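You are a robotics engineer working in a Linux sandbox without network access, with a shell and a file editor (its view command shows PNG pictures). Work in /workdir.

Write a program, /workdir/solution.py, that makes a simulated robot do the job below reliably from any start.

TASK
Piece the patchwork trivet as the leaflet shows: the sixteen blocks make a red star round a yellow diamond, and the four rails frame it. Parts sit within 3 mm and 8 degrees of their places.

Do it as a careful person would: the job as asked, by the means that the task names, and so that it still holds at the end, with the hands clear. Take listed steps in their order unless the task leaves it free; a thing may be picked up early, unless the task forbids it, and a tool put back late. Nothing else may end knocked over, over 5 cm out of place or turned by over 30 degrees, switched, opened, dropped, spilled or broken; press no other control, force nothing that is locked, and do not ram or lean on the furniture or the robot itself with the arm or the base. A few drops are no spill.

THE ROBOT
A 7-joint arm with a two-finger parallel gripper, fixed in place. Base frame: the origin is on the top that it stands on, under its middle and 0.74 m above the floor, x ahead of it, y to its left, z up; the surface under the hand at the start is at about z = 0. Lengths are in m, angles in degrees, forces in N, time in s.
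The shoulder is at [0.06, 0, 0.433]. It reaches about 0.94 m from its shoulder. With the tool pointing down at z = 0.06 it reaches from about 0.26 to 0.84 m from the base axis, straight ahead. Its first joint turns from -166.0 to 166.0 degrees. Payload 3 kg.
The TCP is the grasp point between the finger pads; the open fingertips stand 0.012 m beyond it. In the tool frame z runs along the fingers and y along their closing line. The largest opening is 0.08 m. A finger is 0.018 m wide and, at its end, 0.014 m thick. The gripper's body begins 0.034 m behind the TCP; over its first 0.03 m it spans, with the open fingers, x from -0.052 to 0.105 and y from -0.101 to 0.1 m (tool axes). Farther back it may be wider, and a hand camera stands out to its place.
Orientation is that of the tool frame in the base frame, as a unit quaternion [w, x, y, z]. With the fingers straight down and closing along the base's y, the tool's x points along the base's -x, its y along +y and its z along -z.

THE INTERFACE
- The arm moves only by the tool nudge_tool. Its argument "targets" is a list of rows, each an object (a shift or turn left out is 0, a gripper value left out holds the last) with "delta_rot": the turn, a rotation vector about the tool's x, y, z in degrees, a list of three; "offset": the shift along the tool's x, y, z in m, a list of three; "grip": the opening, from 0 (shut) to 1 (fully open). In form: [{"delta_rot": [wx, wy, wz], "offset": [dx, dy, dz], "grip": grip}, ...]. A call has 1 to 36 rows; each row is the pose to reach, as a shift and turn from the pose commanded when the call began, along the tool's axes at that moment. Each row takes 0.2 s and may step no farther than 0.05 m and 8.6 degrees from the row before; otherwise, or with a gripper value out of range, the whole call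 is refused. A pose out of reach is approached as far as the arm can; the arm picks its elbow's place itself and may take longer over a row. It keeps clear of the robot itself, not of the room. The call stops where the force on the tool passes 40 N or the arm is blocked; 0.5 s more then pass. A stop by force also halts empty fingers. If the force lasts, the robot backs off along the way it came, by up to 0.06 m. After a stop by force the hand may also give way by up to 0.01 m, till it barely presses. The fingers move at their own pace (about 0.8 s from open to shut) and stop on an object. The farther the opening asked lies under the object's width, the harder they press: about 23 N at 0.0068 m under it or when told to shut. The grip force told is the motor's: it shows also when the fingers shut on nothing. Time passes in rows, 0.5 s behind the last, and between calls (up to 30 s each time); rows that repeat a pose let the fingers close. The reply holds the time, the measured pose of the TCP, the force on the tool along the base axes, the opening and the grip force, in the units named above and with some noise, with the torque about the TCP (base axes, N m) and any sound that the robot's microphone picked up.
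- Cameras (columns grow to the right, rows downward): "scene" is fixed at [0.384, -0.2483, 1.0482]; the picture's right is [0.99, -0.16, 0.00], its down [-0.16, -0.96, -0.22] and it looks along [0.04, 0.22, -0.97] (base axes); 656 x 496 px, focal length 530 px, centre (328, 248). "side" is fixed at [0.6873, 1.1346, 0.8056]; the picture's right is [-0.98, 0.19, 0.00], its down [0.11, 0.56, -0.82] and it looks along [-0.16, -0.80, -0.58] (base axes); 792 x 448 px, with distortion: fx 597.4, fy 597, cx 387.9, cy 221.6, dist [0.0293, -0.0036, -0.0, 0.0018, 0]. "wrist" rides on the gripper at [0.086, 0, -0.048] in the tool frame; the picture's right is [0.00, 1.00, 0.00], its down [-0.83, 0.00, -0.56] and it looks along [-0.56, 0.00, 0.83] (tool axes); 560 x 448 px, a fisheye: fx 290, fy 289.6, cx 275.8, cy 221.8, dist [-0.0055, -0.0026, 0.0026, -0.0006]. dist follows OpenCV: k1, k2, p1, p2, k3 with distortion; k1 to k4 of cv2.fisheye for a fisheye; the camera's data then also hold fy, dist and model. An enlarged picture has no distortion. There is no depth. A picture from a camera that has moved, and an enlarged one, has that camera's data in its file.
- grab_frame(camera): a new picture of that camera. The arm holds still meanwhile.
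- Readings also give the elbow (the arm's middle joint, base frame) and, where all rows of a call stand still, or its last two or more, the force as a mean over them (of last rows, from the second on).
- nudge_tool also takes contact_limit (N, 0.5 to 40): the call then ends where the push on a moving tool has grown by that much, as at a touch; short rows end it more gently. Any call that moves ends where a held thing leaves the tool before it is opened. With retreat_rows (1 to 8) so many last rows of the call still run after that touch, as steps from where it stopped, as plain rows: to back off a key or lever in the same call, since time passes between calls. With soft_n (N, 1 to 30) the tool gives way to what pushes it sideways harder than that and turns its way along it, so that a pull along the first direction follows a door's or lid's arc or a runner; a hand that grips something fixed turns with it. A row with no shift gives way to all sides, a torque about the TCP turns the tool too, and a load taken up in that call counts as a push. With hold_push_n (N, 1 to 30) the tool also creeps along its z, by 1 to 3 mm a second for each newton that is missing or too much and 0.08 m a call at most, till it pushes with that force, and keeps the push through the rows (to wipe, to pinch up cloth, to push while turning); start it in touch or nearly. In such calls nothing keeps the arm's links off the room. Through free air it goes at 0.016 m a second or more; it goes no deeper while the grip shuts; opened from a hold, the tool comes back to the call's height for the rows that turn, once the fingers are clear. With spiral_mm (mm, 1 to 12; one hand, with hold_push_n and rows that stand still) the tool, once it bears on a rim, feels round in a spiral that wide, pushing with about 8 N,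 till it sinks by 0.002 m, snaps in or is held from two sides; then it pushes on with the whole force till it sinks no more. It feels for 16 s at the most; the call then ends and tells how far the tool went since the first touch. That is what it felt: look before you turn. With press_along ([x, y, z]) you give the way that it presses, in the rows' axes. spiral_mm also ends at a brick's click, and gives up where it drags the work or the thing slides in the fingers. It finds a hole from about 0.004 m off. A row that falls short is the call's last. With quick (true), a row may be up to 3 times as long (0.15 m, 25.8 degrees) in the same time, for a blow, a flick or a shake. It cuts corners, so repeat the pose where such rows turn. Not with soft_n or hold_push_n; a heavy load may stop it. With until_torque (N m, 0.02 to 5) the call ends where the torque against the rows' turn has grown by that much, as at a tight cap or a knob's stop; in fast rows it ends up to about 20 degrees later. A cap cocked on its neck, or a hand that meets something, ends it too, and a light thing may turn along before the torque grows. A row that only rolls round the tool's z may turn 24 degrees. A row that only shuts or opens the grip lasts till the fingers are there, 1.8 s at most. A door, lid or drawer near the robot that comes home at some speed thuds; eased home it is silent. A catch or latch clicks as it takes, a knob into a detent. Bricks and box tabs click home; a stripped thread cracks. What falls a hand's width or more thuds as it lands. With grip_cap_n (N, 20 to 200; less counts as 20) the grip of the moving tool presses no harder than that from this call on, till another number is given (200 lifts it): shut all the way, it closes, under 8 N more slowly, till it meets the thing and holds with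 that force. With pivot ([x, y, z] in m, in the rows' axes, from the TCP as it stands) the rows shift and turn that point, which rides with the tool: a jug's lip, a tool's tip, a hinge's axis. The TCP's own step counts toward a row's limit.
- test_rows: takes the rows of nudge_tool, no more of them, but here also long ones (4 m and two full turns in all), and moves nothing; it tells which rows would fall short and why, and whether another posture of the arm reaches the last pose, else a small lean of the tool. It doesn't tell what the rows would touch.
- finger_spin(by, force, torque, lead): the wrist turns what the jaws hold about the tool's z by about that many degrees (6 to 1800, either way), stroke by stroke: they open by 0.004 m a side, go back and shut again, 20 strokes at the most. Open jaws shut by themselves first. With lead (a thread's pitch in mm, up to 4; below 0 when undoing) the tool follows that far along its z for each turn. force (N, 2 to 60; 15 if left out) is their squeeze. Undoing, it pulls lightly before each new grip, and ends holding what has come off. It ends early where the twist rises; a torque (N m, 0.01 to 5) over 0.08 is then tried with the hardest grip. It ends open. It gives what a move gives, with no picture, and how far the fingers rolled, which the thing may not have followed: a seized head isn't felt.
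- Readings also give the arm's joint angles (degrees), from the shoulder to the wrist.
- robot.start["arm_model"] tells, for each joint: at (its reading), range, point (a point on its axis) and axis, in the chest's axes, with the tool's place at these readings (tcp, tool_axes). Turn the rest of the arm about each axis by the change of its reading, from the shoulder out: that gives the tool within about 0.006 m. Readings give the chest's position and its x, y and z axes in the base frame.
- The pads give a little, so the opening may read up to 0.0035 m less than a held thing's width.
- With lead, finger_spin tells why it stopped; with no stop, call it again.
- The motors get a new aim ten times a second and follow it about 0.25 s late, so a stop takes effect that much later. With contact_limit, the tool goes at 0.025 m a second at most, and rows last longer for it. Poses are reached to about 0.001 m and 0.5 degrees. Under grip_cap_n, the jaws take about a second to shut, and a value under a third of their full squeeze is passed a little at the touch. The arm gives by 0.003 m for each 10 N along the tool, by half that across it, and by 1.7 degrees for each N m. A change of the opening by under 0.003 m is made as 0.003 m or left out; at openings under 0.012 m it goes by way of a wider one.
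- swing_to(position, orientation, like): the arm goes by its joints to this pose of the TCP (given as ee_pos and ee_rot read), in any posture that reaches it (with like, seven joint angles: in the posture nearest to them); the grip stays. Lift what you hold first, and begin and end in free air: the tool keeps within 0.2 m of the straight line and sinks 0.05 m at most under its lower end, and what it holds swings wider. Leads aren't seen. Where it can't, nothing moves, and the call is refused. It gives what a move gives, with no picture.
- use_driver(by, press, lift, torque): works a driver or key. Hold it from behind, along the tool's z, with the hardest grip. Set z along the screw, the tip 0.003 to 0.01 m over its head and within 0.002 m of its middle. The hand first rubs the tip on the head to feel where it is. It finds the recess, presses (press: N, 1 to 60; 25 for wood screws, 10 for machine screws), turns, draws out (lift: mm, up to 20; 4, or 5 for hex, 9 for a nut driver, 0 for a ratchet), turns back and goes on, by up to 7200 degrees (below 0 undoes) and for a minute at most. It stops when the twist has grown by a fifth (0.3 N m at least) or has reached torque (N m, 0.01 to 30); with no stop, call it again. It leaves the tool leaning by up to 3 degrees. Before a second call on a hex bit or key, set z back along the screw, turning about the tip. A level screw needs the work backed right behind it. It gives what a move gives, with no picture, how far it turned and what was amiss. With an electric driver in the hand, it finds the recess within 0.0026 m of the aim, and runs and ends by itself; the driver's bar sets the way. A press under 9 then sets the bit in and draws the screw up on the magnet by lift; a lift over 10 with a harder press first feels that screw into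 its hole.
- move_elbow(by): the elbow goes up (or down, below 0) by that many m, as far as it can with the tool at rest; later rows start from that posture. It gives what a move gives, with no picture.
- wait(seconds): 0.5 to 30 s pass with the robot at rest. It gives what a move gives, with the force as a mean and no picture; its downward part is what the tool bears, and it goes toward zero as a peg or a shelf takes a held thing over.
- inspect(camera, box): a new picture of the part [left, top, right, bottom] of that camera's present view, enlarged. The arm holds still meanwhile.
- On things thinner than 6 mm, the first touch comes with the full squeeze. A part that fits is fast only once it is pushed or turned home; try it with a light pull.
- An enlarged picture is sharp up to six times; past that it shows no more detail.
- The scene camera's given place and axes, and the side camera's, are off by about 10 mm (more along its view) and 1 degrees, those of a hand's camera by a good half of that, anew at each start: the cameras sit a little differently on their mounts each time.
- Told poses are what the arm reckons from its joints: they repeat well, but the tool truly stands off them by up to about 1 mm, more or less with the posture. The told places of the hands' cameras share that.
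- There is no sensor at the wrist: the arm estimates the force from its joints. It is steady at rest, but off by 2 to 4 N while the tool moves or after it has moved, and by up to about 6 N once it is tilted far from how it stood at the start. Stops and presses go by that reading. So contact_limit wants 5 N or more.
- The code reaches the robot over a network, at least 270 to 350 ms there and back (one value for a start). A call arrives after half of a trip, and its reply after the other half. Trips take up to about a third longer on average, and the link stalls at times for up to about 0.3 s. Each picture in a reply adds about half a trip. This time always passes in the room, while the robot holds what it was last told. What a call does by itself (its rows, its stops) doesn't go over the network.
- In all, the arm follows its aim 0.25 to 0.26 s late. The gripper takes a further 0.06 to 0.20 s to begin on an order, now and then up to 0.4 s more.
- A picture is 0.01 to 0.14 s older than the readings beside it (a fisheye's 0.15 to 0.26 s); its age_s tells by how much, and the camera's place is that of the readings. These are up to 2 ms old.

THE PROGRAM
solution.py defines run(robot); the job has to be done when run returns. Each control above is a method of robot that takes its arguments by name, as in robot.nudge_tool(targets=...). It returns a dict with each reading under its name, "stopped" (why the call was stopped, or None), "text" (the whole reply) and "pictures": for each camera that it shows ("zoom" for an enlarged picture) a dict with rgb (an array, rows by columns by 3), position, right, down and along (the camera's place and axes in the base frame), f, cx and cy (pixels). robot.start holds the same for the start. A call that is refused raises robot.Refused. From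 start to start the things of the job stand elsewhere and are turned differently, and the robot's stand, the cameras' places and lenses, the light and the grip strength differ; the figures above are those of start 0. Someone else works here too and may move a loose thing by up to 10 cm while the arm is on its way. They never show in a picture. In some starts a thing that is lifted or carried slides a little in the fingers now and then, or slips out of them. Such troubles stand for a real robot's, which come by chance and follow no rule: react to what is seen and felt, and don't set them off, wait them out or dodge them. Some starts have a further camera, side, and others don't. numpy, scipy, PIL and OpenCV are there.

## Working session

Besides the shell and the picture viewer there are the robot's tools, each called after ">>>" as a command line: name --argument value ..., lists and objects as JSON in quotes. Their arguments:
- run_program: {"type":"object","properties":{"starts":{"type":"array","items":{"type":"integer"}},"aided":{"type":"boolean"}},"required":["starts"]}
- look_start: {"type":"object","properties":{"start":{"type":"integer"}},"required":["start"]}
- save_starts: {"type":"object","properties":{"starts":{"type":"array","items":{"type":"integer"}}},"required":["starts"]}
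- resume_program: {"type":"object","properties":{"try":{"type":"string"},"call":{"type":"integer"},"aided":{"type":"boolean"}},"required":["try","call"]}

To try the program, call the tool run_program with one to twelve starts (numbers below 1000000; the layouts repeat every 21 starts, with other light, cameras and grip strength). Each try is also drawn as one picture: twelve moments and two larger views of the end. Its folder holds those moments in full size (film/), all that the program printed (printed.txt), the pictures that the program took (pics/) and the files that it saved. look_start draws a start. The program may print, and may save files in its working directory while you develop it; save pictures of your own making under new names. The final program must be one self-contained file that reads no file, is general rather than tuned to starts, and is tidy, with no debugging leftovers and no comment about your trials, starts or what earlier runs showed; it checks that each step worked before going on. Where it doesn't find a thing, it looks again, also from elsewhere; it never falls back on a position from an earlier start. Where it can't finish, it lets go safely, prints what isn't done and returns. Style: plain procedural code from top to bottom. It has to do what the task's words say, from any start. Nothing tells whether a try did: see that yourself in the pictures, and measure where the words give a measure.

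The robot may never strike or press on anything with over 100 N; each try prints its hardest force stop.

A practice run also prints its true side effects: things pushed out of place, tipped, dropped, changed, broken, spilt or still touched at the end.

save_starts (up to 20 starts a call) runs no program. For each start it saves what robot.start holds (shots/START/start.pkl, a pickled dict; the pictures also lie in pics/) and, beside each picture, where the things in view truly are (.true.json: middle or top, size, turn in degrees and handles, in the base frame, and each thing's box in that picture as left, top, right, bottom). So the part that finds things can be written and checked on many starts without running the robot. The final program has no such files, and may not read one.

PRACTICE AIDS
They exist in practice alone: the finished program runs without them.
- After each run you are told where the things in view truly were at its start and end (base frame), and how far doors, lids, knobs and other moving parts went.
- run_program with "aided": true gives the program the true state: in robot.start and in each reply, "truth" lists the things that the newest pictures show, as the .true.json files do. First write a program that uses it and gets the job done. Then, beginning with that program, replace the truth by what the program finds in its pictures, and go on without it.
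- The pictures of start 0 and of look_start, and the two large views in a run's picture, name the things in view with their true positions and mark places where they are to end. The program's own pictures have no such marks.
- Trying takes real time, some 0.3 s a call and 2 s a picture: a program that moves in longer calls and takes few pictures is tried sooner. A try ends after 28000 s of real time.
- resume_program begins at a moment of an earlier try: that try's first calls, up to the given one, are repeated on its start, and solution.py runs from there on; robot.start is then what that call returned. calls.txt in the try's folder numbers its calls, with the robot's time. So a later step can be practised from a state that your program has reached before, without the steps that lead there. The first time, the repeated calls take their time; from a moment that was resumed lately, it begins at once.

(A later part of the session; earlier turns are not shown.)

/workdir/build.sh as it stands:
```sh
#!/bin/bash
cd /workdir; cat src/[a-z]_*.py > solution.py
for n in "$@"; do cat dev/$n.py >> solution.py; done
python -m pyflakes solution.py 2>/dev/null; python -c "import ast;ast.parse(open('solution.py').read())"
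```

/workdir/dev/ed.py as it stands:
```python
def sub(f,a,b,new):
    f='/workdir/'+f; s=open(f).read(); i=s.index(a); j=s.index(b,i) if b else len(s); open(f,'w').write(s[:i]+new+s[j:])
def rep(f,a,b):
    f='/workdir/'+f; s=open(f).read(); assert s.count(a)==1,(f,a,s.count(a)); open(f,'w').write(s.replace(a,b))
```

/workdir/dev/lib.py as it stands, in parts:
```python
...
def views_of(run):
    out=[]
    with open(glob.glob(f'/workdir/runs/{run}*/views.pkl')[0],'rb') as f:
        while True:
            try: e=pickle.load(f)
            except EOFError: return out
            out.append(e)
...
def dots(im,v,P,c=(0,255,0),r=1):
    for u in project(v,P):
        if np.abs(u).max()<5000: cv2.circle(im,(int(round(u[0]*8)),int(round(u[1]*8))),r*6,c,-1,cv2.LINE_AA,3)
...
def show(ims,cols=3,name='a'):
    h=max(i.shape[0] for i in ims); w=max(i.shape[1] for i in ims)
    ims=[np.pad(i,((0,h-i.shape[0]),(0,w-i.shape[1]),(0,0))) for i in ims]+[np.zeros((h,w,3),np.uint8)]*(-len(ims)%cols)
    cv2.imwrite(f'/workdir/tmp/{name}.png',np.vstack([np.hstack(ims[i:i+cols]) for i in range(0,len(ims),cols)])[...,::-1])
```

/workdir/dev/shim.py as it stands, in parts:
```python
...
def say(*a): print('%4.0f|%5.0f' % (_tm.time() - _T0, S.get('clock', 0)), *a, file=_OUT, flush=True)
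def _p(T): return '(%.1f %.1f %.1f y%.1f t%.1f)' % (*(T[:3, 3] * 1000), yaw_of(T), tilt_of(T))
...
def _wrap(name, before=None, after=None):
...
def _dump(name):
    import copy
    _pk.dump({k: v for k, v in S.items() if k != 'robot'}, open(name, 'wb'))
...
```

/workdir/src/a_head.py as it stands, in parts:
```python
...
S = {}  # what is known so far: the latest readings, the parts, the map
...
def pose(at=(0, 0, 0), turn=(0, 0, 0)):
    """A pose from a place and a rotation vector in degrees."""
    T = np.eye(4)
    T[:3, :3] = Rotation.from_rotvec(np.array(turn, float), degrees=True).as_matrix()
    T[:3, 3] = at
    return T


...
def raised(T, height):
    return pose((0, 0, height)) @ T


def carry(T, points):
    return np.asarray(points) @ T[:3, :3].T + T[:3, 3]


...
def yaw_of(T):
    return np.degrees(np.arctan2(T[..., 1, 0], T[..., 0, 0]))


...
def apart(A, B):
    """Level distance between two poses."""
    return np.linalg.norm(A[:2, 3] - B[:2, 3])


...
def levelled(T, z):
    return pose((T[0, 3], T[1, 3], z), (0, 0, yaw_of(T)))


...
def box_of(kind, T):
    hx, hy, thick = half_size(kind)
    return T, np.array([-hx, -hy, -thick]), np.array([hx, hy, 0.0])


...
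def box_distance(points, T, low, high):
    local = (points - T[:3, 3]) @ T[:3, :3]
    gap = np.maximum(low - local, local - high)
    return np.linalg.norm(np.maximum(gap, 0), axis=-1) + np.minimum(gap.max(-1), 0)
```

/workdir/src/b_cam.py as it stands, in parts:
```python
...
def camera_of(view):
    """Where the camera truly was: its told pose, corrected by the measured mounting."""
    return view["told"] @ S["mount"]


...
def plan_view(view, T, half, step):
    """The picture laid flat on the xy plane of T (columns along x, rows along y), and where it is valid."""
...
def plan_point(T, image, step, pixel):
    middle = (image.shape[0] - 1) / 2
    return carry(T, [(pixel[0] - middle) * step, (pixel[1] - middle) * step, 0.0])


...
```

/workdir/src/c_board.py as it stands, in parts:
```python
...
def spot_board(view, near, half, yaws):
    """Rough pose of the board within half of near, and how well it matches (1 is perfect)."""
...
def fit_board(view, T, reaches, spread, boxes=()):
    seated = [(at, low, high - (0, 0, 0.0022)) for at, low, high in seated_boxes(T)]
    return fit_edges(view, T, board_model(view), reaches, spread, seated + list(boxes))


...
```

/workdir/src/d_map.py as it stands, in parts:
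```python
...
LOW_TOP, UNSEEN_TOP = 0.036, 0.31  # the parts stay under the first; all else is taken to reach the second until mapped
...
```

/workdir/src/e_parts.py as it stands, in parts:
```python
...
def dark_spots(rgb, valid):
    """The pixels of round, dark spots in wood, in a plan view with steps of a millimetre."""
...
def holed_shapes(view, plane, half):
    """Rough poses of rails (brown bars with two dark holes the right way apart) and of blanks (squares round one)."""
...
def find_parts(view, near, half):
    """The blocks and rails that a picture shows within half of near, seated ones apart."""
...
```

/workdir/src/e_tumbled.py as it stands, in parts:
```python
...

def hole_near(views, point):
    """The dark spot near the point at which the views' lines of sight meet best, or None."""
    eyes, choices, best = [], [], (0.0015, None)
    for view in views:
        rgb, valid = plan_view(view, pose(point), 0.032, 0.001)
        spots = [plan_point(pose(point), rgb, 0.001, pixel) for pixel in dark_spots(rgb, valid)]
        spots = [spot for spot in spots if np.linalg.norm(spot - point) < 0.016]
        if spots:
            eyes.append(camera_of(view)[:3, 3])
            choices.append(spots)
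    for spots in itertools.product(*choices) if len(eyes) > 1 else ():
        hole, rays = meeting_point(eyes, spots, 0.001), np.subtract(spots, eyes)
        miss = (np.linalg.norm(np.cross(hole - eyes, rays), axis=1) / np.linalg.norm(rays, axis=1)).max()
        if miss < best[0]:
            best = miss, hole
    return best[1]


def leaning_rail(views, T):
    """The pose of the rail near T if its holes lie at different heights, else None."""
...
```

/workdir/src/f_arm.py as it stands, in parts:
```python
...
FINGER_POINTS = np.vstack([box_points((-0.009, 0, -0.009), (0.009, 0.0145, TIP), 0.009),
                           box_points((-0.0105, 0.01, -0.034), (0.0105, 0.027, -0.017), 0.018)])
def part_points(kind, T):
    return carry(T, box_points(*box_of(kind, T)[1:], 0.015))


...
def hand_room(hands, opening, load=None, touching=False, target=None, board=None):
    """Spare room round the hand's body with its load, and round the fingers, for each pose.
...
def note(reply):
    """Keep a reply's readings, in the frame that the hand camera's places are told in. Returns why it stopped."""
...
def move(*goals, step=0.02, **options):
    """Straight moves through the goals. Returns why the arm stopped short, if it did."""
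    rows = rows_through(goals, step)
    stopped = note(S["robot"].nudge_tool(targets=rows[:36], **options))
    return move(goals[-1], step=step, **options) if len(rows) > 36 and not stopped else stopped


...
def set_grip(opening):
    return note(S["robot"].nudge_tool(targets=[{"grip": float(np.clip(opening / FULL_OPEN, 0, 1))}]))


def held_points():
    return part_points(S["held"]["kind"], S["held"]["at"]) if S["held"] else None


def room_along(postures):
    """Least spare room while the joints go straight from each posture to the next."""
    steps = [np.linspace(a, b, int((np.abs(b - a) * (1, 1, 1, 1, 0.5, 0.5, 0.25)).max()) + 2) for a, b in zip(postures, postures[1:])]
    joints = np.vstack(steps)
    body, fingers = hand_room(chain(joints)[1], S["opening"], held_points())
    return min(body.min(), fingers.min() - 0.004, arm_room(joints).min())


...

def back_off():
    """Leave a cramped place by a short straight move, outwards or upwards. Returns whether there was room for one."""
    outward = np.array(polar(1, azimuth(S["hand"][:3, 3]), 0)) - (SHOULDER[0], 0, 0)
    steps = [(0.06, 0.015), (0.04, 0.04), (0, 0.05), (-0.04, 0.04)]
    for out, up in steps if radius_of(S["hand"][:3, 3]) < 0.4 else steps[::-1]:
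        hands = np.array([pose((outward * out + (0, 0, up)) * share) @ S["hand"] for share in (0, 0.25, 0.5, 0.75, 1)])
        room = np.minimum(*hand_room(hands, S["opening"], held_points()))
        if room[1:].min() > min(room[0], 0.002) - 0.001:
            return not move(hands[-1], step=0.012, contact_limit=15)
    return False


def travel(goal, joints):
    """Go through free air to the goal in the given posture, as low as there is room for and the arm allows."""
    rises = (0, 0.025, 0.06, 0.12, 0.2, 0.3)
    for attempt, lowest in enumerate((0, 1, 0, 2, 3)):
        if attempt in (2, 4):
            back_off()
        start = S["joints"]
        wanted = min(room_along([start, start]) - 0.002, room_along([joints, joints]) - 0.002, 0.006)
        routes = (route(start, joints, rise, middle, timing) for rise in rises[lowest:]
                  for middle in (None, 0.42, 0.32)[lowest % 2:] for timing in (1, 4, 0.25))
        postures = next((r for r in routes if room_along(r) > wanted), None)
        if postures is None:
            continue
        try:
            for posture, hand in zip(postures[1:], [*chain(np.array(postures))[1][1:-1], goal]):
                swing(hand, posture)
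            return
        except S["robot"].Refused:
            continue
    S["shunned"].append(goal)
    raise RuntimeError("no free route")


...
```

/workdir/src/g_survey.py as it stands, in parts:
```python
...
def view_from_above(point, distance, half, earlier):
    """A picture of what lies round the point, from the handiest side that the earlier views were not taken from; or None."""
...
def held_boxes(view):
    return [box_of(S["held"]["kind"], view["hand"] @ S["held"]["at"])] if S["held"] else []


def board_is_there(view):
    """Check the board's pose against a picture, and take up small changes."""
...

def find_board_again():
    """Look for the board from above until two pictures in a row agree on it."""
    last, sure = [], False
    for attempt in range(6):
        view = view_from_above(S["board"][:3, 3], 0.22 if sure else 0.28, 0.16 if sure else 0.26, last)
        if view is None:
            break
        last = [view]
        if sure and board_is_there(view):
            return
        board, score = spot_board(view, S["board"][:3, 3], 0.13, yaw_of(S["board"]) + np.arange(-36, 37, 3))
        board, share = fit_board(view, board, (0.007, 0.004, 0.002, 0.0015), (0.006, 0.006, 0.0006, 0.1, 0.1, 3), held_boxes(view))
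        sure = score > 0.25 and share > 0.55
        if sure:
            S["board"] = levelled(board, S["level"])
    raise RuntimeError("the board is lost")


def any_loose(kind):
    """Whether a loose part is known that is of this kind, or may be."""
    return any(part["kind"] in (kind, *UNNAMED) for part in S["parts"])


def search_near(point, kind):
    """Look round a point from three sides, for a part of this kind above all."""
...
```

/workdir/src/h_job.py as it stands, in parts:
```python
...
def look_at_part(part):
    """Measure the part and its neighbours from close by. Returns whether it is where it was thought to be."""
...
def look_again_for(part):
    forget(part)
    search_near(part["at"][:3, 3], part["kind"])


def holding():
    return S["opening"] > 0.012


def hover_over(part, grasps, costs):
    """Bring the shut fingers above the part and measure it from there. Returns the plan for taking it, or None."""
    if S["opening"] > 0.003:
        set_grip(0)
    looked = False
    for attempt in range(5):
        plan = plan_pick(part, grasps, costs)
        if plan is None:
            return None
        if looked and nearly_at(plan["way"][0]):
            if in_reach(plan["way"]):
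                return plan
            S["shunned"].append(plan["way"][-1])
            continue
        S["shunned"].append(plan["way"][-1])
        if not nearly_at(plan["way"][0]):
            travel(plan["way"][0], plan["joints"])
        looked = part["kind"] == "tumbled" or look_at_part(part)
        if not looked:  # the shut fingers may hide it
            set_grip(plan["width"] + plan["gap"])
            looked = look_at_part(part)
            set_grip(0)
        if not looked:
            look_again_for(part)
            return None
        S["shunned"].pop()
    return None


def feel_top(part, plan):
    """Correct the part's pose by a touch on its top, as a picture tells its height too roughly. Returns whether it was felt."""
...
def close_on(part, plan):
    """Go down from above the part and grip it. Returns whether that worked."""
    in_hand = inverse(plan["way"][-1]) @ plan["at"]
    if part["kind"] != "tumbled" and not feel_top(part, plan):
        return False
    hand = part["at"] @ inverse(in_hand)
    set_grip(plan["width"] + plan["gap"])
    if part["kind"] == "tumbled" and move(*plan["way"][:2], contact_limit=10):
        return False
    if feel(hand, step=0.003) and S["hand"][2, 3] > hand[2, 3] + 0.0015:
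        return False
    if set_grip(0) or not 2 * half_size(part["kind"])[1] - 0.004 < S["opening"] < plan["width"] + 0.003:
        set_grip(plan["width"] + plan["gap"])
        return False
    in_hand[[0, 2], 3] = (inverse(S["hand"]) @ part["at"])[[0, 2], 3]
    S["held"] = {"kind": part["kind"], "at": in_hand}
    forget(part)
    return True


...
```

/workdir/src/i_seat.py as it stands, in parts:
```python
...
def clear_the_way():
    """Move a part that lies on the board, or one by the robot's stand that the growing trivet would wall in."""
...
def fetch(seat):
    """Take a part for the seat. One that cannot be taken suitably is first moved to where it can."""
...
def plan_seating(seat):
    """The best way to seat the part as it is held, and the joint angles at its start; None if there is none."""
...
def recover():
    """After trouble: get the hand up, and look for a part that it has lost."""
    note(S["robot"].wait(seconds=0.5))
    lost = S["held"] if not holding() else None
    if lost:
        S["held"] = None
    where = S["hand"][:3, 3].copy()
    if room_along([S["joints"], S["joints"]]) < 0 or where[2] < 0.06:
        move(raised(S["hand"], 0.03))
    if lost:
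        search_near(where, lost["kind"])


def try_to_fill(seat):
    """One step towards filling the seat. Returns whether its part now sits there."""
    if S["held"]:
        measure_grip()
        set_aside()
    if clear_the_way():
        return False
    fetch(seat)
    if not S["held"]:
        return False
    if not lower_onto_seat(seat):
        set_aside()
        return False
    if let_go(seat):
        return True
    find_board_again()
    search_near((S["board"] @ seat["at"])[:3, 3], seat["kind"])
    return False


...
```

```bash
cd /workdir && python - <<'E'
exec(open('/workdir/dev/ed.py').read())
f='src/e_tumbled.py'
rep(f,'def hole_near(','''def has_fallen(part):
    """Whether the part leans, and so was measured from several sides; one picture or a touch would not improve on that."""
    return part["doubt"] == 0


def hole_near(''')
f='src/h_job.py'
rep(f,'looked = part["kind"] == "tumbled" or look_at_part(part)','looked = has_fallen(part) or look_at_part(part)')
rep(f,'if part["kind"] != "tumbled" and not feel_top(part, plan):','if not has_fallen(part) and not feel_top(part, plan):')
rep(f,'if part["kind"] == "tumbled" and move(','if has_fallen(part) and move(')
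f='src/f_arm.py'
rep(f,'def back_off():','''def rise_clear():
    """Go straight up until the fingers and their load are above the parts, as far as there is room overhead."""
    load = held_points()
    lowest = carry(S["hand"], FINGER_POINTS if load is None else np.vstack([FINGER_POINTS, load]))[:, 2].min()
    hands = np.array([raised(S["hand"], height) for height in np.arange(0, max(LOW_TOP - lowest, 0) + 0.005, 0.005)])
    room = hand_room(hands, S["opening"], load, touching=True)[0]
    free = np.minimum.accumulate(room) > min(room[0], 0.001) - 0.001
    if free.sum() > 1:
        move(hands[free][-1], step=0.012)


def back_off():''')
rep(f,'''    rises = (0, 0.025, 0.06, 0.12, 0.2, 0.3)
''','''    rise_clear()
    rises = (0, 0.025, 0.06, 0.12, 0.2, 0.3)
''')
f='src/g_survey.py'
sub(f,'def find_board_again():','def any_loose','''def find_board_again():
    """Look for the board from above, first nearby and then far round, until two pictures in a row agree on it."""
    last, sure = [], False
    for attempt in range(8):
        reach, swing = (0.13, 36) if attempt < 3 else (0.4, 180)
        view = view_from_above(S["board"][:3, 3], 0.22 if sure else 0.28, 0.16 if sure else 2 * reach, last)
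        if view is None:
            break
        last = [view]
        if sure and board_is_there(view):
            return
        board, score = spot_board(view, S["board"][:3, 3], reach, yaw_of(S["board"]) + np.arange(-swing, swing + 1, 3))
        board, share = fit_board(view, board, (0.007, 0.004, 0.002, 0.0015), (0.006, 0.006, 0.0006, 0.1, 0.1, 3), held_boxes(view))
        sure = score > 0.25 and share > 0.55
        if sure:
            S["board"] = levelled(board, S["level"])
    raise RuntimeError("the board is lost")


'''.replace('swing','turn'))
f='src/i_seat.py'
rep(f,'''    if clear_the_way():
        return False
    fetch(seat)
''','''    if clear_the_way():
        return False
    above = part_points(seat["kind"], raised(S["board"] @ seat["at"], 0.01))
    for part in S["parts"]:
        if box_distance(above, *box_of(part["kind"], part["at"])).min() < -0.002:
            look_again_for(part)
            raise RuntimeError("a loose part lies in the way")
    fetch(seat)
''')
rep(f,'''    where = S["hand"][:3, 3].copy()
    if room_along([S["joints"], S["joints"]]) < 0 or where[2] < 0.06:
        move(raised(S["hand"], 0.03))
    if lost:
        search_near(where, lost["kind"])
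''','''        search_near(S["hand"][:3, 3], lost["kind"])
''')
E
sed -n '/^def recover/,/^def try_to/p' src/i_seat.py
```

```text
def recover():
    """After trouble: get the hand up, and look for a part that it has lost."""
    note(S["robot"].wait(seconds=0.5))
    lost = S["held"] if not holding() else None
    if lost:
        S["held"] = None
        search_near(S["hand"][:3, 3], lost["kind"])


def try_to_fill(seat):
```

```bash
cd /workdir && python - <<'E'
exec(open('/workdir/dev/ed.py').read())
f='src/g_survey.py'
rep(f,'reach, turn = (0.13, 36) if attempt < 3 else (0.4, 180)','reach = 0.13 if attempt < 3 else 0.4')
rep(f,'np.arange(-turn, turn + 1, 3)','np.arange(-45, 46, 3)')
f='src/f_arm.py'
rep(f,'max(LOW_TOP - lowest, 0) + 0.005, 0.005)','max(LOW_TOP + 0.006 - lowest, 0) + 0.004, 0.005)')
f='src/i_seat.py'
sub(f,'    lost = S["held"] if not','def try_to_fill','''    rise_clear()
    if S["held"] and not holding():
        kind, S["held"] = S["held"]["kind"], None
        search_near(S["hand"][:3, 3], kind)


''')
E
n=$(grep -n "=========', 16" runs/023_start40/out.txt | cut -d: -f1); sed -n "$n,+3p" runs/023_start40/out.txt; awk '$2>728 && $2<735' runs/023_start40/calls.txt
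cat > dev/e13.py <<'E'

_wrap('leaning_rail', None, lambda r, *a: r is not None and _p(r))
_los = lower_onto_seat
_rng = np.random.default_rng(SEED := 1)
def lower_onto_seat(seat):
    if seat.get('dropped', 0) >= 3: return _los(seat)
    plan = plan_seating(seat)
    if plan is None: return False
    seat['dropped'] = seat.get('dropped', 0) + 1
    (hover, low, deepest), joints = plan
    travel(hover, joints)
    inward = (S['board'] - hover)[:3, 3] * (1, 1, 0) * _rng.uniform(0, .5)
    move(pose((0, 0, 0.008) + inward) @ hover @ pose(turn=(0, _rng.uniform(-3, 3), _rng.uniform(-25, 25))))
    say('DROP', _p(S['hand'])); set_grip(0.04); move(raised(S['hand'], .02)); set_grip(0)
    raise RuntimeError('dropped on purpose')
def survey():
    robot = S['robot']
    S.update(_pk.load(open('/workdir/runs/023_start40/S.pkl', 'rb')), robot=robot)
    f = open('/workdir/runs/023_start40/views.pkl', 'rb')
    while True:
        e = _pk.load(f)
        if e['state']['seats'][15]['filled']: break
    S.update(e['state']); note(robot.start); _dump('S.pkl')
def begin(robot): S['robot'] = robot
E
./build.sh shim e13
```

```text
 817|  732 fill ('=========', 16, 'rail')
 818|  732 pick ('rail', '(192.6 -248.5 20.9 y-45.0 t0.0)')
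 825|  739 posture differs [-62.  31.  -0. 158.  -0.  -9. -17.] [-60.  31.  -6. 158. -20.  -9.  -0.]
 826|  739 look_at_part -> (True, 'v77', '(193.7 -248.2 22.9 y-44.9 t0.0)', '0.10')
474 730.1 s nudge_tool
475 731.6 s nudge_tool
476 734.5 s swing_to
```

>>> resume_program --try "023_start40" --call 475

```text
start 40: the program ran to its end; ended at 1957 s after 726 calls; force stops 0; side effects: none; picture: runs/025_start40/film.png
truly, at the start (base frame, m): trivet backboard middle [0.394, -0.056, 0.013], turned 41.0 degrees; cream quilt block middle [0.67, 0.178, 0.015], turned 134.0 degrees; red and cream quilt block middle [0.512, 0.403, 0.007], turned 4.0 degrees; red and cream quilt block middle [0.632, 0.247, 0.015], turned -108.0 degrees; cream quilt block middle [0.497, 0.111, 0.015], turned -132.0 degrees; red and cream quilt block middle [0.686, 0.059, 0.015], turned -121.0 degrees; blue and yellow quilt block middle [0.217, -0.189, 0.015], turned -128.0 degrees; blue and yellow quilt block middle [0.723, 0.125, 0.015], turned 133.0 degrees; red and cream quilt block middle [0.582, 0.192, 0.015], turned 173.0 degrees; red and cream quilt block middle [0.609, 0.09, 0.015], turned 48.0 degrees; blue and yellow quilt block middle [0.265, -0.226, 0.015], turned 45.0 degrees; blue and yellow quilt block middle [0.189, -0.11, 0.015], turned -35.0 degrees; red and cream quilt block middle [0.603, 0.005, 0.015], turned 136.0 degrees; cream quilt block middle [0.318, -0.279, 0.015], turned 135.0 degrees; red and cream quilt block middle [0.55, 0.058, 0.015], turned -137.0 degrees; red and cream quilt block middle [0.409, 0.352, 0.007], turned 32.0 degrees
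truly, at the end (base frame, m): trivet backboard middle [0.394, -0.055, 0.013], turned 41.0 degrees; cream quilt block middle [0.297, -0.049, 0.018], turned -49.0 degrees; red and cream quilt block middle [0.366, 0.011, 0.018], turned 132.0 degrees; red and cream quilt block middle [0.331, -0.019, 0.018], turned 41.0 degrees; cream quilt block middle [0.491, -0.061, 0.018], turned -139.0 degrees; red and cream quilt block middle [0.43, 0.007, 0.018], turned -50.0 degrees; blue and yellow quilt block middle [0.361, -0.053, 0.018], turned -48.0 degrees; blue and yellow quilt block middle [0.395, -0.023, 0.018], turned -138.0 degrees; red and cream quilt block middle [0.357, -0.119, 0.018], turned 132.0 degrees; red and cream quilt block middle [0.461, -0.027, 0.018], turned 41.0 degrees; blue and yellow quilt block middle [0.426, -0.058, 0.018], turned 131.0 degrees; blue and yellow quilt block middle [0.392, -0.088, 0.018], turned 40.0 degrees; red and cream quilt block middle [0.423, -0.123, 0.018], turned -49.0 degrees; cream quilt block middle [0.387, -0.152, 0.018], turned 132.0 degrees; red and cream quilt block middle [0.456, -0.092, 0.018], turned -139.0 degrees; red and cream quilt block middle [0.327, -0.084, 0.018], turned -139.0 degrees
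Trouble with a rail part: dropped on purpose
Trouble with a rail part: dropped on purpose
Trouble with a rail part: dropped on purpose
Trouble with a rail part: dropped on purpose
Trouble with a rail part: a loose part lies in the way
Trouble with a rail part: dropped on purpose
Trouble with a rail part: dropped on purpose
Trouble with a rail part: dropped on purpose
Trouble with a rail part: dropped on purpose
Trouble with a rail part: no such part can be reached
Trouble with a rail part: no such part can be reached
Trouble with a rail part: there is no room to set the part down
Trouble with a rail part: there is no room to set the part down
Trouble with a rail part: there is no room to set the part down
Trouble with a rail part: there is no room to set the part down
Trouble with a rail part: there is no room to set the part down
Trouble with a rail part: there is no room to set the part down
Trouble with a rail part: there is no room to set the part down
Trouble with a rail part: there is no room to set the part down
Giving up: there is no room to set the part down
Not done: no part at seats 19 (rail), 20 (rail)
```

```bash
cd /workdir && grep -vE "measure_grip|close_on|touch_down|board_is|find_board|sink_sw|swing r|posture d|leaning_rail -> False|recover|\| *[0-9]* pick \(|set_aside \(|search_near \(" runs/025_start40/out.txt | cut -c1-175 | head -120
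```

```text
 278|  730 fill ('=========', 16, 'rail')
 284|  737 look_at_part -> (True, 'v0', '(193.8 -248.3 23.2 y-44.9 t0.0)', '0.10')
 294|  750 pick -> (True, 0.0213, '(221.6 -301.4 66.4 y135.1 t0.1)', '(0.1 0.0 5.5 r[  -0.   -0. -180.])')
 300|  758 DROP (452.2 -108.7 74.9 y-120.7 t2.6)
 312|  771 search_near -> ('v3', ['rail(452.9 -110.1 38.5 y-128.2 t0.0)'])
 317|  777 move_out ('rail', '(452.9 -110.1 38.5 y-128.2 t0.0)')
 321|  782 look_at_part -> (True, 'v6', '(452.7 -110.8 38.9 y-128.3 t0.0)', '0.14')
 335|  794 pick -> (True, 0.0213, '(451.9 -110.3 96.8 y-128.0 t0.4)', '(-0.2 0.0 2.8 r[0. 0. 0.])')
 345|  807 set_aside -> ('(319.5 242.7 72.7 y-89.8 t0.3)', 'rail', '(319.3 243.0 14.9 y-89.8 t0.0)')
 347|  809 look_at_part -> (True, 'v7', '(319.2 244.2 13.3 y-89.8 t0.0)', '0.14')
 354|  820 pick -> (True, 0.0213, '(319.2 243.2 73.5 y-89.8 t0.2)', '(0.5 0.0 4.5 r[0. 0. 0.])')
 360|  827 DROP (435.3 -94.1 74.4 y-135.0 t1.2)
 372|  840 search_near -> ('v10', ['rail(437.3 -94.3 35.8 y-135.1 t0.0)'])
 377|  846 move_out ('rail', '(437.3 -94.3 35.8 y-135.1 t0.0)')
 381|  850 look_at_part -> (True, 'v13', '(436.4 -93.5 39.3 y-135.1 t0.0)', '0.14')
 400|  863 pick -> (True, 0.0213, '(436.2 -93.8 97.1 y-135.3 t0.3)', '(-0.1 0.0 3.3 r[0. 0. 0.])')
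 412|  877 set_aside -> ('(319.7 242.9 72.7 y-90.0 t0.3)', 'rail', '(319.9 242.5 14.5 y-90.0 t0.0)')
 414|  879 look_at_part -> (True, 'v14', '(319.6 242.3 13.2 y-90.1 t0.0)', '0.14')
 422|  891 pick -> (True, 0.0213, '(320.5 242.3 72.3 y-89.9 t0.1)', '(-0.2 0.0 5.4 r[0. 0. 0.])')
 426|  896 DROP (439.5 -97.8 74.9 y-141.4 t0.8)
 437|  909 search_near -> ('v17', ['rail(443.0 -99.3 36.5 y-142.3 t0.0)'])
 442|  915 move_out ('rail', '(443.0 -99.3 36.5 y-142.3 t0.0)')
 447|  919 look_at_part -> (True, 'v20', '(441.7 -100.3 39.3 y-142.4 t0.0)', '0.15')
 463|  932 pick -> (True, 0.0213, '(441.1 -99.5 96.5 y-142.3 t0.3)', '(0.1 0.0 2.8 r[ 0.  0. -0.])')
 474|  946 set_aside -> ('(319.2 242.9 72.4 y-90.2 t0.3)', 'rail', '(319.8 242.8 14.3 y-90.0 t0.0)')
 477|  948 look_at_part -> (True, 'v21', '(319.7 243.7 13.1 y-89.8 t0.0)', '0.15')
 484|  960 pick -> (True, 0.0213, '(319.6 242.7 73.0 y-89.8 t0.0)', '(-0.5 0.0 5.0 r[-0.  0.  0.])')
 490|  964 lower_onto_seat -> (False, '(471.8 -128.0 66.4 y-138.8 t0.2)', '(-0.8 0.3 35.9 y-0.5 t0.4)')
 501|  978 set_aside -> ('(319.8 240.8 74.3 y-89.7 t0.1)', 'rail', '(320.8 243.2 14.2 y-89.8 t0.0)')
 503|  980 look_at_part -> (True, 'v24', '(320.2 243.0 13.0 y-89.7 t0.0)', '0.14')
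 511|  992 pick -> (True, 0.0209, '(320.5 223.2 72.9 y-90.2 t0.2)', '(-20.4 -0.0 5.7 r[-0. -0. -0.])')
 532| 1008 lower_onto_seat -> (True, '(455.5 -141.5 38.5 y-138.4 t0.6)', '(-0.6 0.3 6.3 y-0.1 t0.2)')
 546| 1017 let_go -> (np.True_, 'v26')
 546| 1017 fill ('=========', 17, 'rail')
 550| 1022 look_at_part -> (True, 'v27', '(157.9 -283.8 21.8 y-44.9 t0.0)', '0.11')
 559| 1035 pick -> (True, 0.0213, '(177.1 -340.4 65.2 y135.1 t0.3)', '(-0.5 -0.0 5.1 r[   0.   -0. -180.])')
 565| 1042 DROP (464.1 19.6 74.3 y129.6 t1.3)
 577| 1054 search_near -> ('v30', ['rail(463.2 11.3 26.7 y-56.1 t0.0)'])
 582| 1061 move_out ('rail', '(463.2 11.3 26.7 y-56.1 t0.0)')
 590| 1069 leaning_rail -> (460.9 17.6 42.3 y-56.1 t3.1)
 590| 1069 search_near -> ('v35', ['rail(460.9 17.6 42.3 y-56.1 t3.1)'])
 596| 1076 move_out ('rail', '(460.9 17.6 42.3 y-56.1 t3.1)')
 607| 1089 pick -> (True, 0.0213, '(460.4 17.7 100.4 y123.9 t3.1)', '(0.8 0.0 3.3 r[  -0.    0. -180.])')
 618| 1101 set_aside -> ('(319.9 243.3 75.1 y-90.0 t0.3)', 'rail', '(320.5 243.5 16.4 y90.0 t0.0)')
 621| 1103 look_at_part -> (True, 'v38', '(320.4 241.8 13.0 y89.9 t0.0)', '0.14')
 629| 1115 pick -> (True, 0.0213, '(319.3 241.2 72.6 y-89.9 t0.1)', '(0.1 0.0 5.2 r[   0.   -0. -180.])')
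 633| 1119 DROP (453.1 8.4 75.3 y-38.7 t1.7)
 646| 1134 search_near -> ('v41', ['rail(449.6 3.7 36.2 y-44.7 t0.0)'])
 651| 1140 move_out ('rail', '(449.6 3.7 36.2 y-44.7 t0.0)')
 655| 1143 look_at_part -> (True, 'v44', '(448.7 4.6 39.8 y-44.6 t0.0)', '0.14')
 671| 1156 pick -> (True, 0.0213, '(448.9 4.5 97.2 y135.5 t0.1)', '(0.1 0.0 3.5 r[   0.   -0. -180.])')
 682| 1168 set_aside -> ('(319.6 242.8 73.8 y-89.9 t0.2)', 'rail', '(320.0 243.4 14.4 y90.1 t0.0)')
 685| 1170 look_at_part -> (True, 'v45', '(319.7 242.8 13.2 y90.0 t0.0)', '0.15')
 693| 1182 pick -> (True, 0.0213, '(319.3 242.5 72.5 y-90.2 t0.3)', '(0.4 0.0 5.5 r[   0.   -0. -180.])')
 698| 1186 DROP (449.0 3.4 75.1 y-43.8 t2.0)
 711| 1202 search_near -> ('v48', ['rail(454.3 9.8 32.4 y-47.5 t0.0)'])
 716| 1207 move_out ('rail', '(454.3 9.8 32.4 y-47.5 t0.0)')
 719| 1211 look_at_part -> (True, 'v51', '(452.4 9.6 37.6 y-47.7 t0.0)', '0.14')
 734| 1223 pick -> (True, 0.0213, '(452.1 9.9 95.4 y132.4 t0.3)', '(0.1 0.0 3.0 r[   0.   -0. -180.])')
 746| 1235 set_aside -> ('(319.5 243.3 72.5 y-89.8 t0.2)', 'rail', '(319.5 243.5 14.7 y90.2 t0.0)')
 749| 1237 look_at_part -> (True, 'v52', '(319.4 245.0 13.1 y90.2 t0.0)', '0.14')
 757| 1249 pick -> (True, 0.0213, '(318.9 243.8 72.6 y-89.8 t0.3)', '(0.6 -0.0 5.5 r[   0.    0. -180.])')
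 781| 1264 lower_onto_seat -> (True, '(465.3 19.6 38.6 y-48.7 t0.1)', '(-0.1 -0.4 7.4 y179.9 t0.1)')
 790| 1273 let_go -> (np.True_, 'v54')
 790| 1273 fill ('=========', 18, 'rail')
 796| 1280 look_at_part -> (True, 'v55', '(121.7 -320.4 22.1 y-44.9 t0.0)', '0.12')
 805| 1294 pick -> (True, 0.0213, '(132.2 -379.6 65.3 y135.0 t0.0)', '(0.1 0.0 5.4 r[   0.   -0. -180.])')
 813| 1301 DROP (325.8 7.4 74.7 y28.8 t1.5)
 831| 1325 search_near -> ('v58', ['rail(317.2 20.2 12.2 y-151.4 t0.0)'])
 836| 1331 move_out ('rail', '(317.2 20.2 12.2 y-151.4 t0.0)')
 842| 1337 look_at_part -> (True, 'v61', '(85.2 -356.7 21.6 y-45.0 t0.0)', '0.14')
 853| 1349 pick -> (True, 0.0213, '(84.9 -356.2 80.7 y134.7 t0.3)', '(-0.0 0.0 5.4 r[  -0.   -0. -180.])')
 861| 1357 DROP (328.2 4.2 75.6 y17.7 t0.2)
 882| 1380 search_near -> ('v64', ['rail(317.2 20.2 12.2 y-151.4 t0.0)'])
 887| 1386 move_out ('rail', '(317.2 20.2 12.2 y-151.4 t0.0)')
 888| 1386 move_out ('rail', '(317.2 20.2 12.2 y-151.4 t0.0)')
 888| 1386 fetch raised RuntimeError('no such part can be reached')
 890| 1389 search_everywhere rail
 946| 1446 search_near -> ('v85', [])
 963| 1471 search_near -> ('v88', [])
 982| 1497 search_near -> ('v91', ['blank(259.2 -6.1 15.2 y11.7 t21.7)'])
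 982| 1497 search_everywhere -> bl(259 -6 15)
 982| 1497 move_out ('blank', '(259.2 -6.1 15.2 y11.7 t21.7)')
 992| 1507 look_at_part -> (False, 'v92', '(259.2 -6.1 15.2 y11.7 t21.7)', '0.39')
 994| 1509 look_at_part -> (False, 'v93', '(259.2 -6.1 15.2 y11.7 t21.7)', '0.39')
1012| 1525 search_near -> ('v96', [])
1012| 1525 pick -> (False, 0.0, '(259.7 -77.0 195.7 y-90.0 t0.2)', None)
1012| 1525 search_everywhere rail
1077| 1595 search_near -> ('v115', [])
1094| 1621 search_near -> ('v118', [])
1113| 1648 search_near -> ('v121', ['blank(260.4 -6.8 17.9 y12.1 t21.3)'])
1113| 1648 search_everywhere -> bl(260 -7 18)
1113| 1648 move_out ('blank', '(260.4 -6.8 17.9 y12.1 t21.3)')
1124| 1662 look_at_part -> (False, 'v122', '(260.4 -6.8 17.9 y12.1 t21.3)', '0.36')
1127| 1664 look_at_part -> (False, 'v123', '(260.4 -6.8 17.9 y12.1 t21.3)', '0.36')
1145| 1686 search_near -> ('v126', ['rail(317.1 25.5 29.5 y-155.5 t0.0)'])
1145| 1686 pick -> (False, 0.0, '(260.7 -77.9 195.6 y-90.0 t0.1)', None)
1156| 1703 move_out ('rail', '(317.1 25.5 29.5 y-155.5 t0.0)')
1160| 1707 look_at_part -> (True, 'v129', '(309.8 24.5 6.8 y-154.6 t0.0)', '0.20')
1161| 1707 pick -> (False, 0.0, '(338.6 14.6 73.3 y-155.6 t29.9)', None)
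1165| 1712 move_out ('rail', '(309.8 24.5 6.8 y-154.6 t0.0)')
1166| 1712 move_out ('rail', '(309.8 24.5 6.8 y-154.6 t0.0)')
1166| 1712 fetch raised RuntimeError('no such part can be reached')
1168| 1715 search_everywhere rail
1226| 1772 search_near -> ('v150', ['rail(326.8 1.0 39.4 y-158.4 t0.0)'])
1226| 1772 search_everywhere -> ra(327 1 39)
1231| 1778 look_at_part -> (True, 'v151', '(326.1 1.7 41.3 y-158.7 t0.0)', '0.18')
1279| 1806 leaning_rail -> (313.9 27.4 30.2 y-157.8 t7.3)
1279| 1806 search_near -> ('v156', ['rail(313.9 27.4 30.2 y-157.8 t7.3)', 'rail(312.4 8.0 24.6 y-159.3 t0.0)'])
1279| 1806 pick -> (False, 0.0341, '(424.6 -57.6 261.0 y-30.1 t0.1)', None)
1286| 1815 move_out ('rail', '(312.4 8.0 24.6 y-159.3 t0.0)')
1291| 1820 move_out ('rail', '(313.9 27.4 30.2 y-157.8 t7.3)')
1326| 1857 leaning_rail -> (313.7 27.3 30.4 y-158.1 t7.3)
1326| 1857 leaning_rail -> (313.8 27.4 30.5 y-158.0 t7.2)
1326| 1857 search_near -> ('v165', ['rail(313.7 27.3 30.4 y-158.1 t7.3)', 'rail(324.5 3.6 39.0 y-159.3 t0.0)'])
1326| 1857 pick -> (False, 0.0341, '(316.2 30.8 208.0 y60.0 t20.0)', None)
1337| 1873 move_out ('rail', '(313.7 27.3 30.4 y-158.1 t7.3)')
1343| 1878 move_out ('rail', '(324.5 3.6 39.0 y-159.3 t0.0)')
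1349| 1884 look_at_part -> (True, 'v170', '(327.2 4.0 42.3 y-159.2 t0.0)', '0.16')
1373| 1900 pick -> (True, 0.0212, '(349.5 -9.4 85.1 y-158.9 t15.3)', '(-41.4 -0.0 -6.0 r[ 0. 15. -0.])')
```

View /workdir/runs/025_start40/film.png

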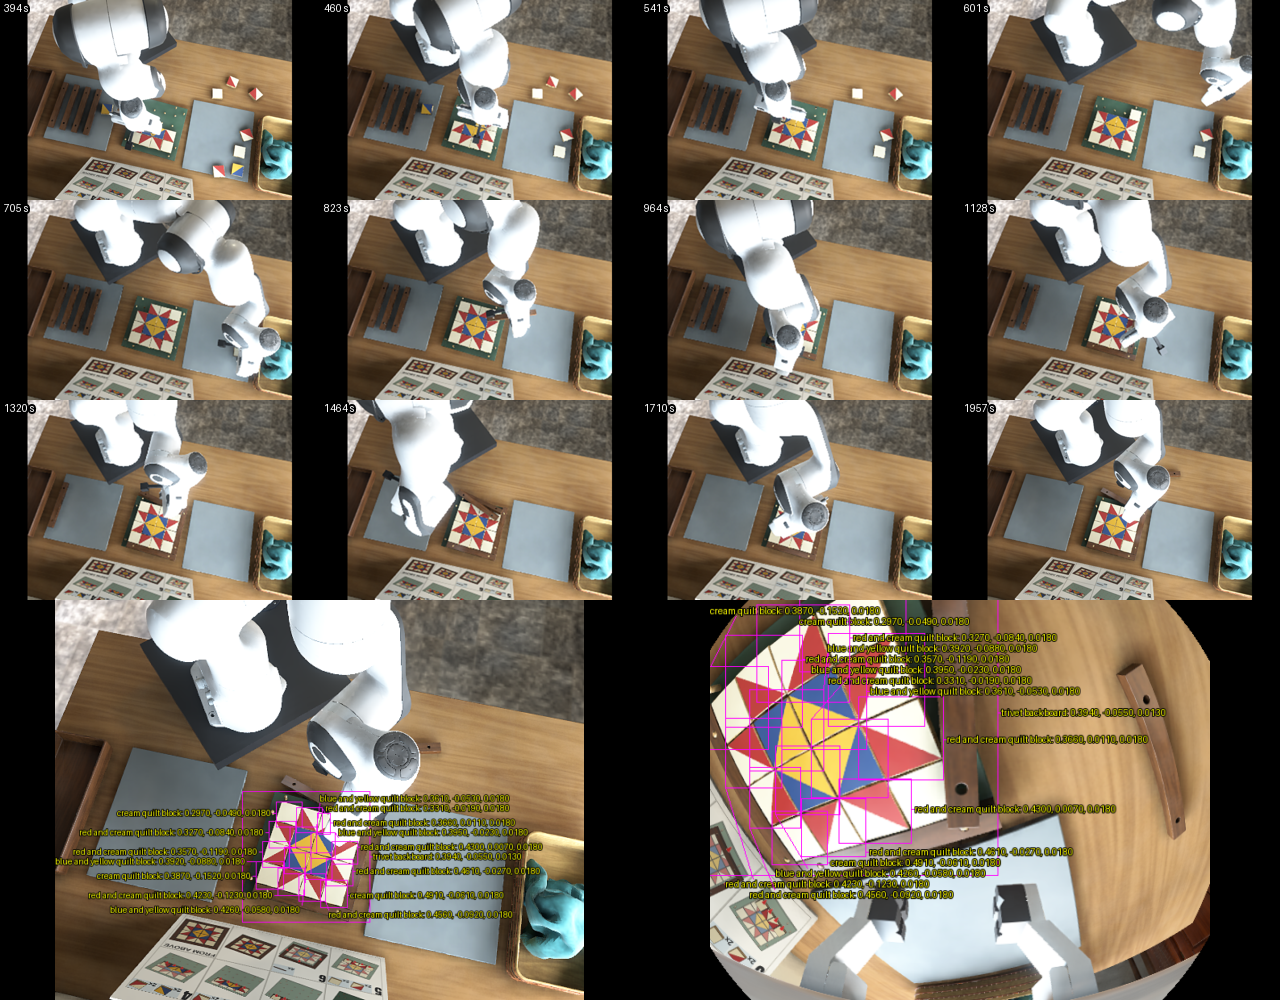

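```bash
cd /workdir && awk -F'|' '$1>1345' runs/025_start40/out.txt | cut -c1-175 | head -32; cat > dev/t60.py <<'E'
exec(open('/workdir/dev/lib.py').read())
ims=[]
for arg in sys.argv[1:]:
    run,ns=arg.split(':'); ns=[int(n) for n in ns.split(',')]
    V=views_of(run); S.update(pickle.load(open(glob.glob(f'/workdir/runs/{run}*/S.pkl')[0],'rb')))
    views=[load(V[n]) for n in ns]; pt=np.array(V[ns[0]]['args'][0])
    for v in views:
        im=v['rgb'].copy(); print('eye',camera_of(v)[:3,3]*1000)
        for p in find_parts(v,pt,.2): print(' seen',p['kind'],_p(p['at']),round(p['doubt'],2))
        pl=pose((*pt[:2],.021)); rgb,valid=plan_view(v,pl,.2,.001)
        dots(im,v,np.array([plan_point(pl,rgb,.001,s) for s in dark_spots(rgb,valid)]).reshape(-1,3),(255,0,255),2)
        for k,T in holed_shapes(v,pl,.28):
            if k=='rail' and apart(T,pl)<.13:
                R=leaning_rail(views,T); print(' shape',_p(T),[None if h is None else h*1000 for h in (hole_near(views,carry(T,(x,0,0))) for x in (-.075,.075))],R is not None and _p(R))
        ims.append(cv2.resize(im[100:460,100:460],None,fx=1.3,fy=1.3))
show(ims,3)
E
python dev/t60.py 025:56,57,58 025:28,29,30 025:62,63,64
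```

```text
1349| 1884 look_at_part -> (True, 'v170', '(327.2 4.0 42.3 y-159.2 t0.0)', '0.16')
1367| 1897 close_on -> (True, '(327.9 4.7 39.3 y-159.2 t0.0)')
1373| 1900 pick -> (True, 0.0212, '(349.5 -9.4 85.1 y-158.9 t15.3)', '(-41.4 -0.0 -6.0 r[ 0. 15. -0.])')
1373| 1900 set_aside (349.5 -9.4 85.1 y-158.9 t15.3)
1383| 1910 set_aside -> ('(273.9 206.9 74.4 y-120.2 t14.9)', 'rail', '(295.1 243.1 14.0 y-120.3 t0.0)')
1383| 1910 find_board_again 
1389| 1917 board_is_there -> (True, 'v172', '(394.5 -56.8 11.5 y-138.6 t0.0)')
1389| 1917 find_board_again -> (394.5 -56.8 11.5 y-138.6 t0.0)
1389| 1917 move_out ('rail', '(313.7 27.3 30.4 y-158.1 t7.3)')
1390| 1917 pick ('rail', '(313.7 27.3 30.4 y-158.1 t7.3)')
1401| 1930 close_on -> (True, '(313.7 27.3 30.4 y-158.1 t7.3)')
1405| 1932 pick -> (True, 0.0221, '(384.3 56.2 100.4 y-158.3 t7.5)', '(74.9 0.0 25.5 r[ 0. 15. -0.])')
1405| 1932 set_aside (384.3 56.2 100.4 y-158.3 t7.5)
1406| 1932 set_aside raised RuntimeError('there is no room to set the part down')
1406| 1932 move_out raised RuntimeError('there is no room to set the part down')
1406| 1932 recover (384.3 56.2 100.4 y-158.3 t7.5)
1408| 1934 measure_grip (74.9 0.0 25.5 r[ 0. 15. -0.])
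1409| 1934 measure_grip -> (True, 'v173', '(76.6 -0.9 22.1 r[ 0.1 11.9  0.8])')
1409| 1934 set_aside (384.3 56.2 100.2 y-158.3 t7.5)
1409| 1934 set_aside raised RuntimeError('there is no room to set the part down')
1409| 1934 fill ('=========', 19, 'rail')
1409| 1934 measure_grip (76.6 -0.9 22.1 r[ 0.1 11.9  0.8])
1412| 1934 measure_grip -> (True, 'v174', '(76.3 -1.0 21.7 r[ 0.2 11.4  0.9])')
1412| 1934 set_aside (384.3 56.2 100.2 y-158.3 t7.5)
1412| 1934 set_aside raised RuntimeError('there is no room to set the part down')
1412| 1934 recover (384.3 56.2 100.2 y-158.3 t7.5)
1415| 1938 measure_grip (76.3 -1.0 21.7 r[ 0.2 11.4  0.9])
1416| 1938 measure_grip -> (True, 'v175', '(76.4 -0.9 22.0 r[ 0.2 11.8  0.8])')
1416| 1938 set_aside (384.3 56.2 100.2 y-158.3 t7.5)
1416| 1938 set_aside raised RuntimeError('there is no room to set the part down')
1416| 1938 recover (384.3 56.2 100.2 y-158.3 t7.5)
1418| 1940 measure_grip (76.4 -0.9 22.0 r[ 0.2 11.8  0.8])
eye [263.1   9.9 258.8]
 seen rail (317.2 20.2 12.2 y-151.4 t0.0) 0.34
 shape (321.3 23.1 21.0 y-151.7 t0.0) [None, array([250.4, -14.1,  21.4])] False
eye [296.5 -37.  219.7]
eye [525.3   3.7 305.2]
 shape (311.3 23.6 21.0 y-148.2 t0.0) [None, array([250.6, -14.2,  21.3])] False
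eye [401.3  21.8 258.9]
 seen rail (460.7 19.0 35.7 y-56.5 t0.0) 0.3
 shape (465.5 19.0 21.0 y-57.0 t0.0) [array([419.3,  81. ,  40.6]), array([501.6, -44. ,  39.9])] False
eye [434.5 -24.2 220.6]
 seen rail (459.6 23.6 28.7 y-56.7 t0.0) 0.29
 shape (463.0 23.0 21.0 y-56.5 t0.0) [array([419.3,  80.9,  42.1]), array([502.3, -44.5,  38.1])] False
eye [433.1  79.7 278.4]
 seen cream (643.9 -67.8 21.5 y54.4 t10.4) 0.43
 seen rail (463.2 11.3 26.7 y-56.1 t0.0) 0.33
 shape (462.0 13.5 21.0 y-56.1 t0.0) [None, array([502.7, -44.7,  38.1])] False
 shape (447.5 22.0 21.0 y-62.5 t0.0) [array([418.9,  80.9,  41.8]), None] False
eye [265.9   7.4 259.3]
 seen rail (320.9 23.2 27.9 y-151.7 t0.0) 0.4
 shape (323.7 15.1 21.0 y-145.7 t0.0) [array([382.1,  57.6,  39.4]), None] False
 shape (320.7 24.6 21.0 y-152.6 t0.0) [array([381.7,  57.4,  39.4]), None] False
eye [299.9 -40.  219.8]
eye [483.    1.1 239.3]
 shape (309.7 -1.9 21.0 y-159.5 t0.0) [None, array([256.8, -27.4,  42.4])] False
 shape (314.2 2.1 21.0 y-146.3 t0.0) [None, None] False
 shape (311.7 11.6 21.0 y-139.6 t0.0) [None, None] False
 shape (302.2 16.1 21.0 y-146.1 t0.0) [None, array([256.2, -27.4,  42.1])] False
```

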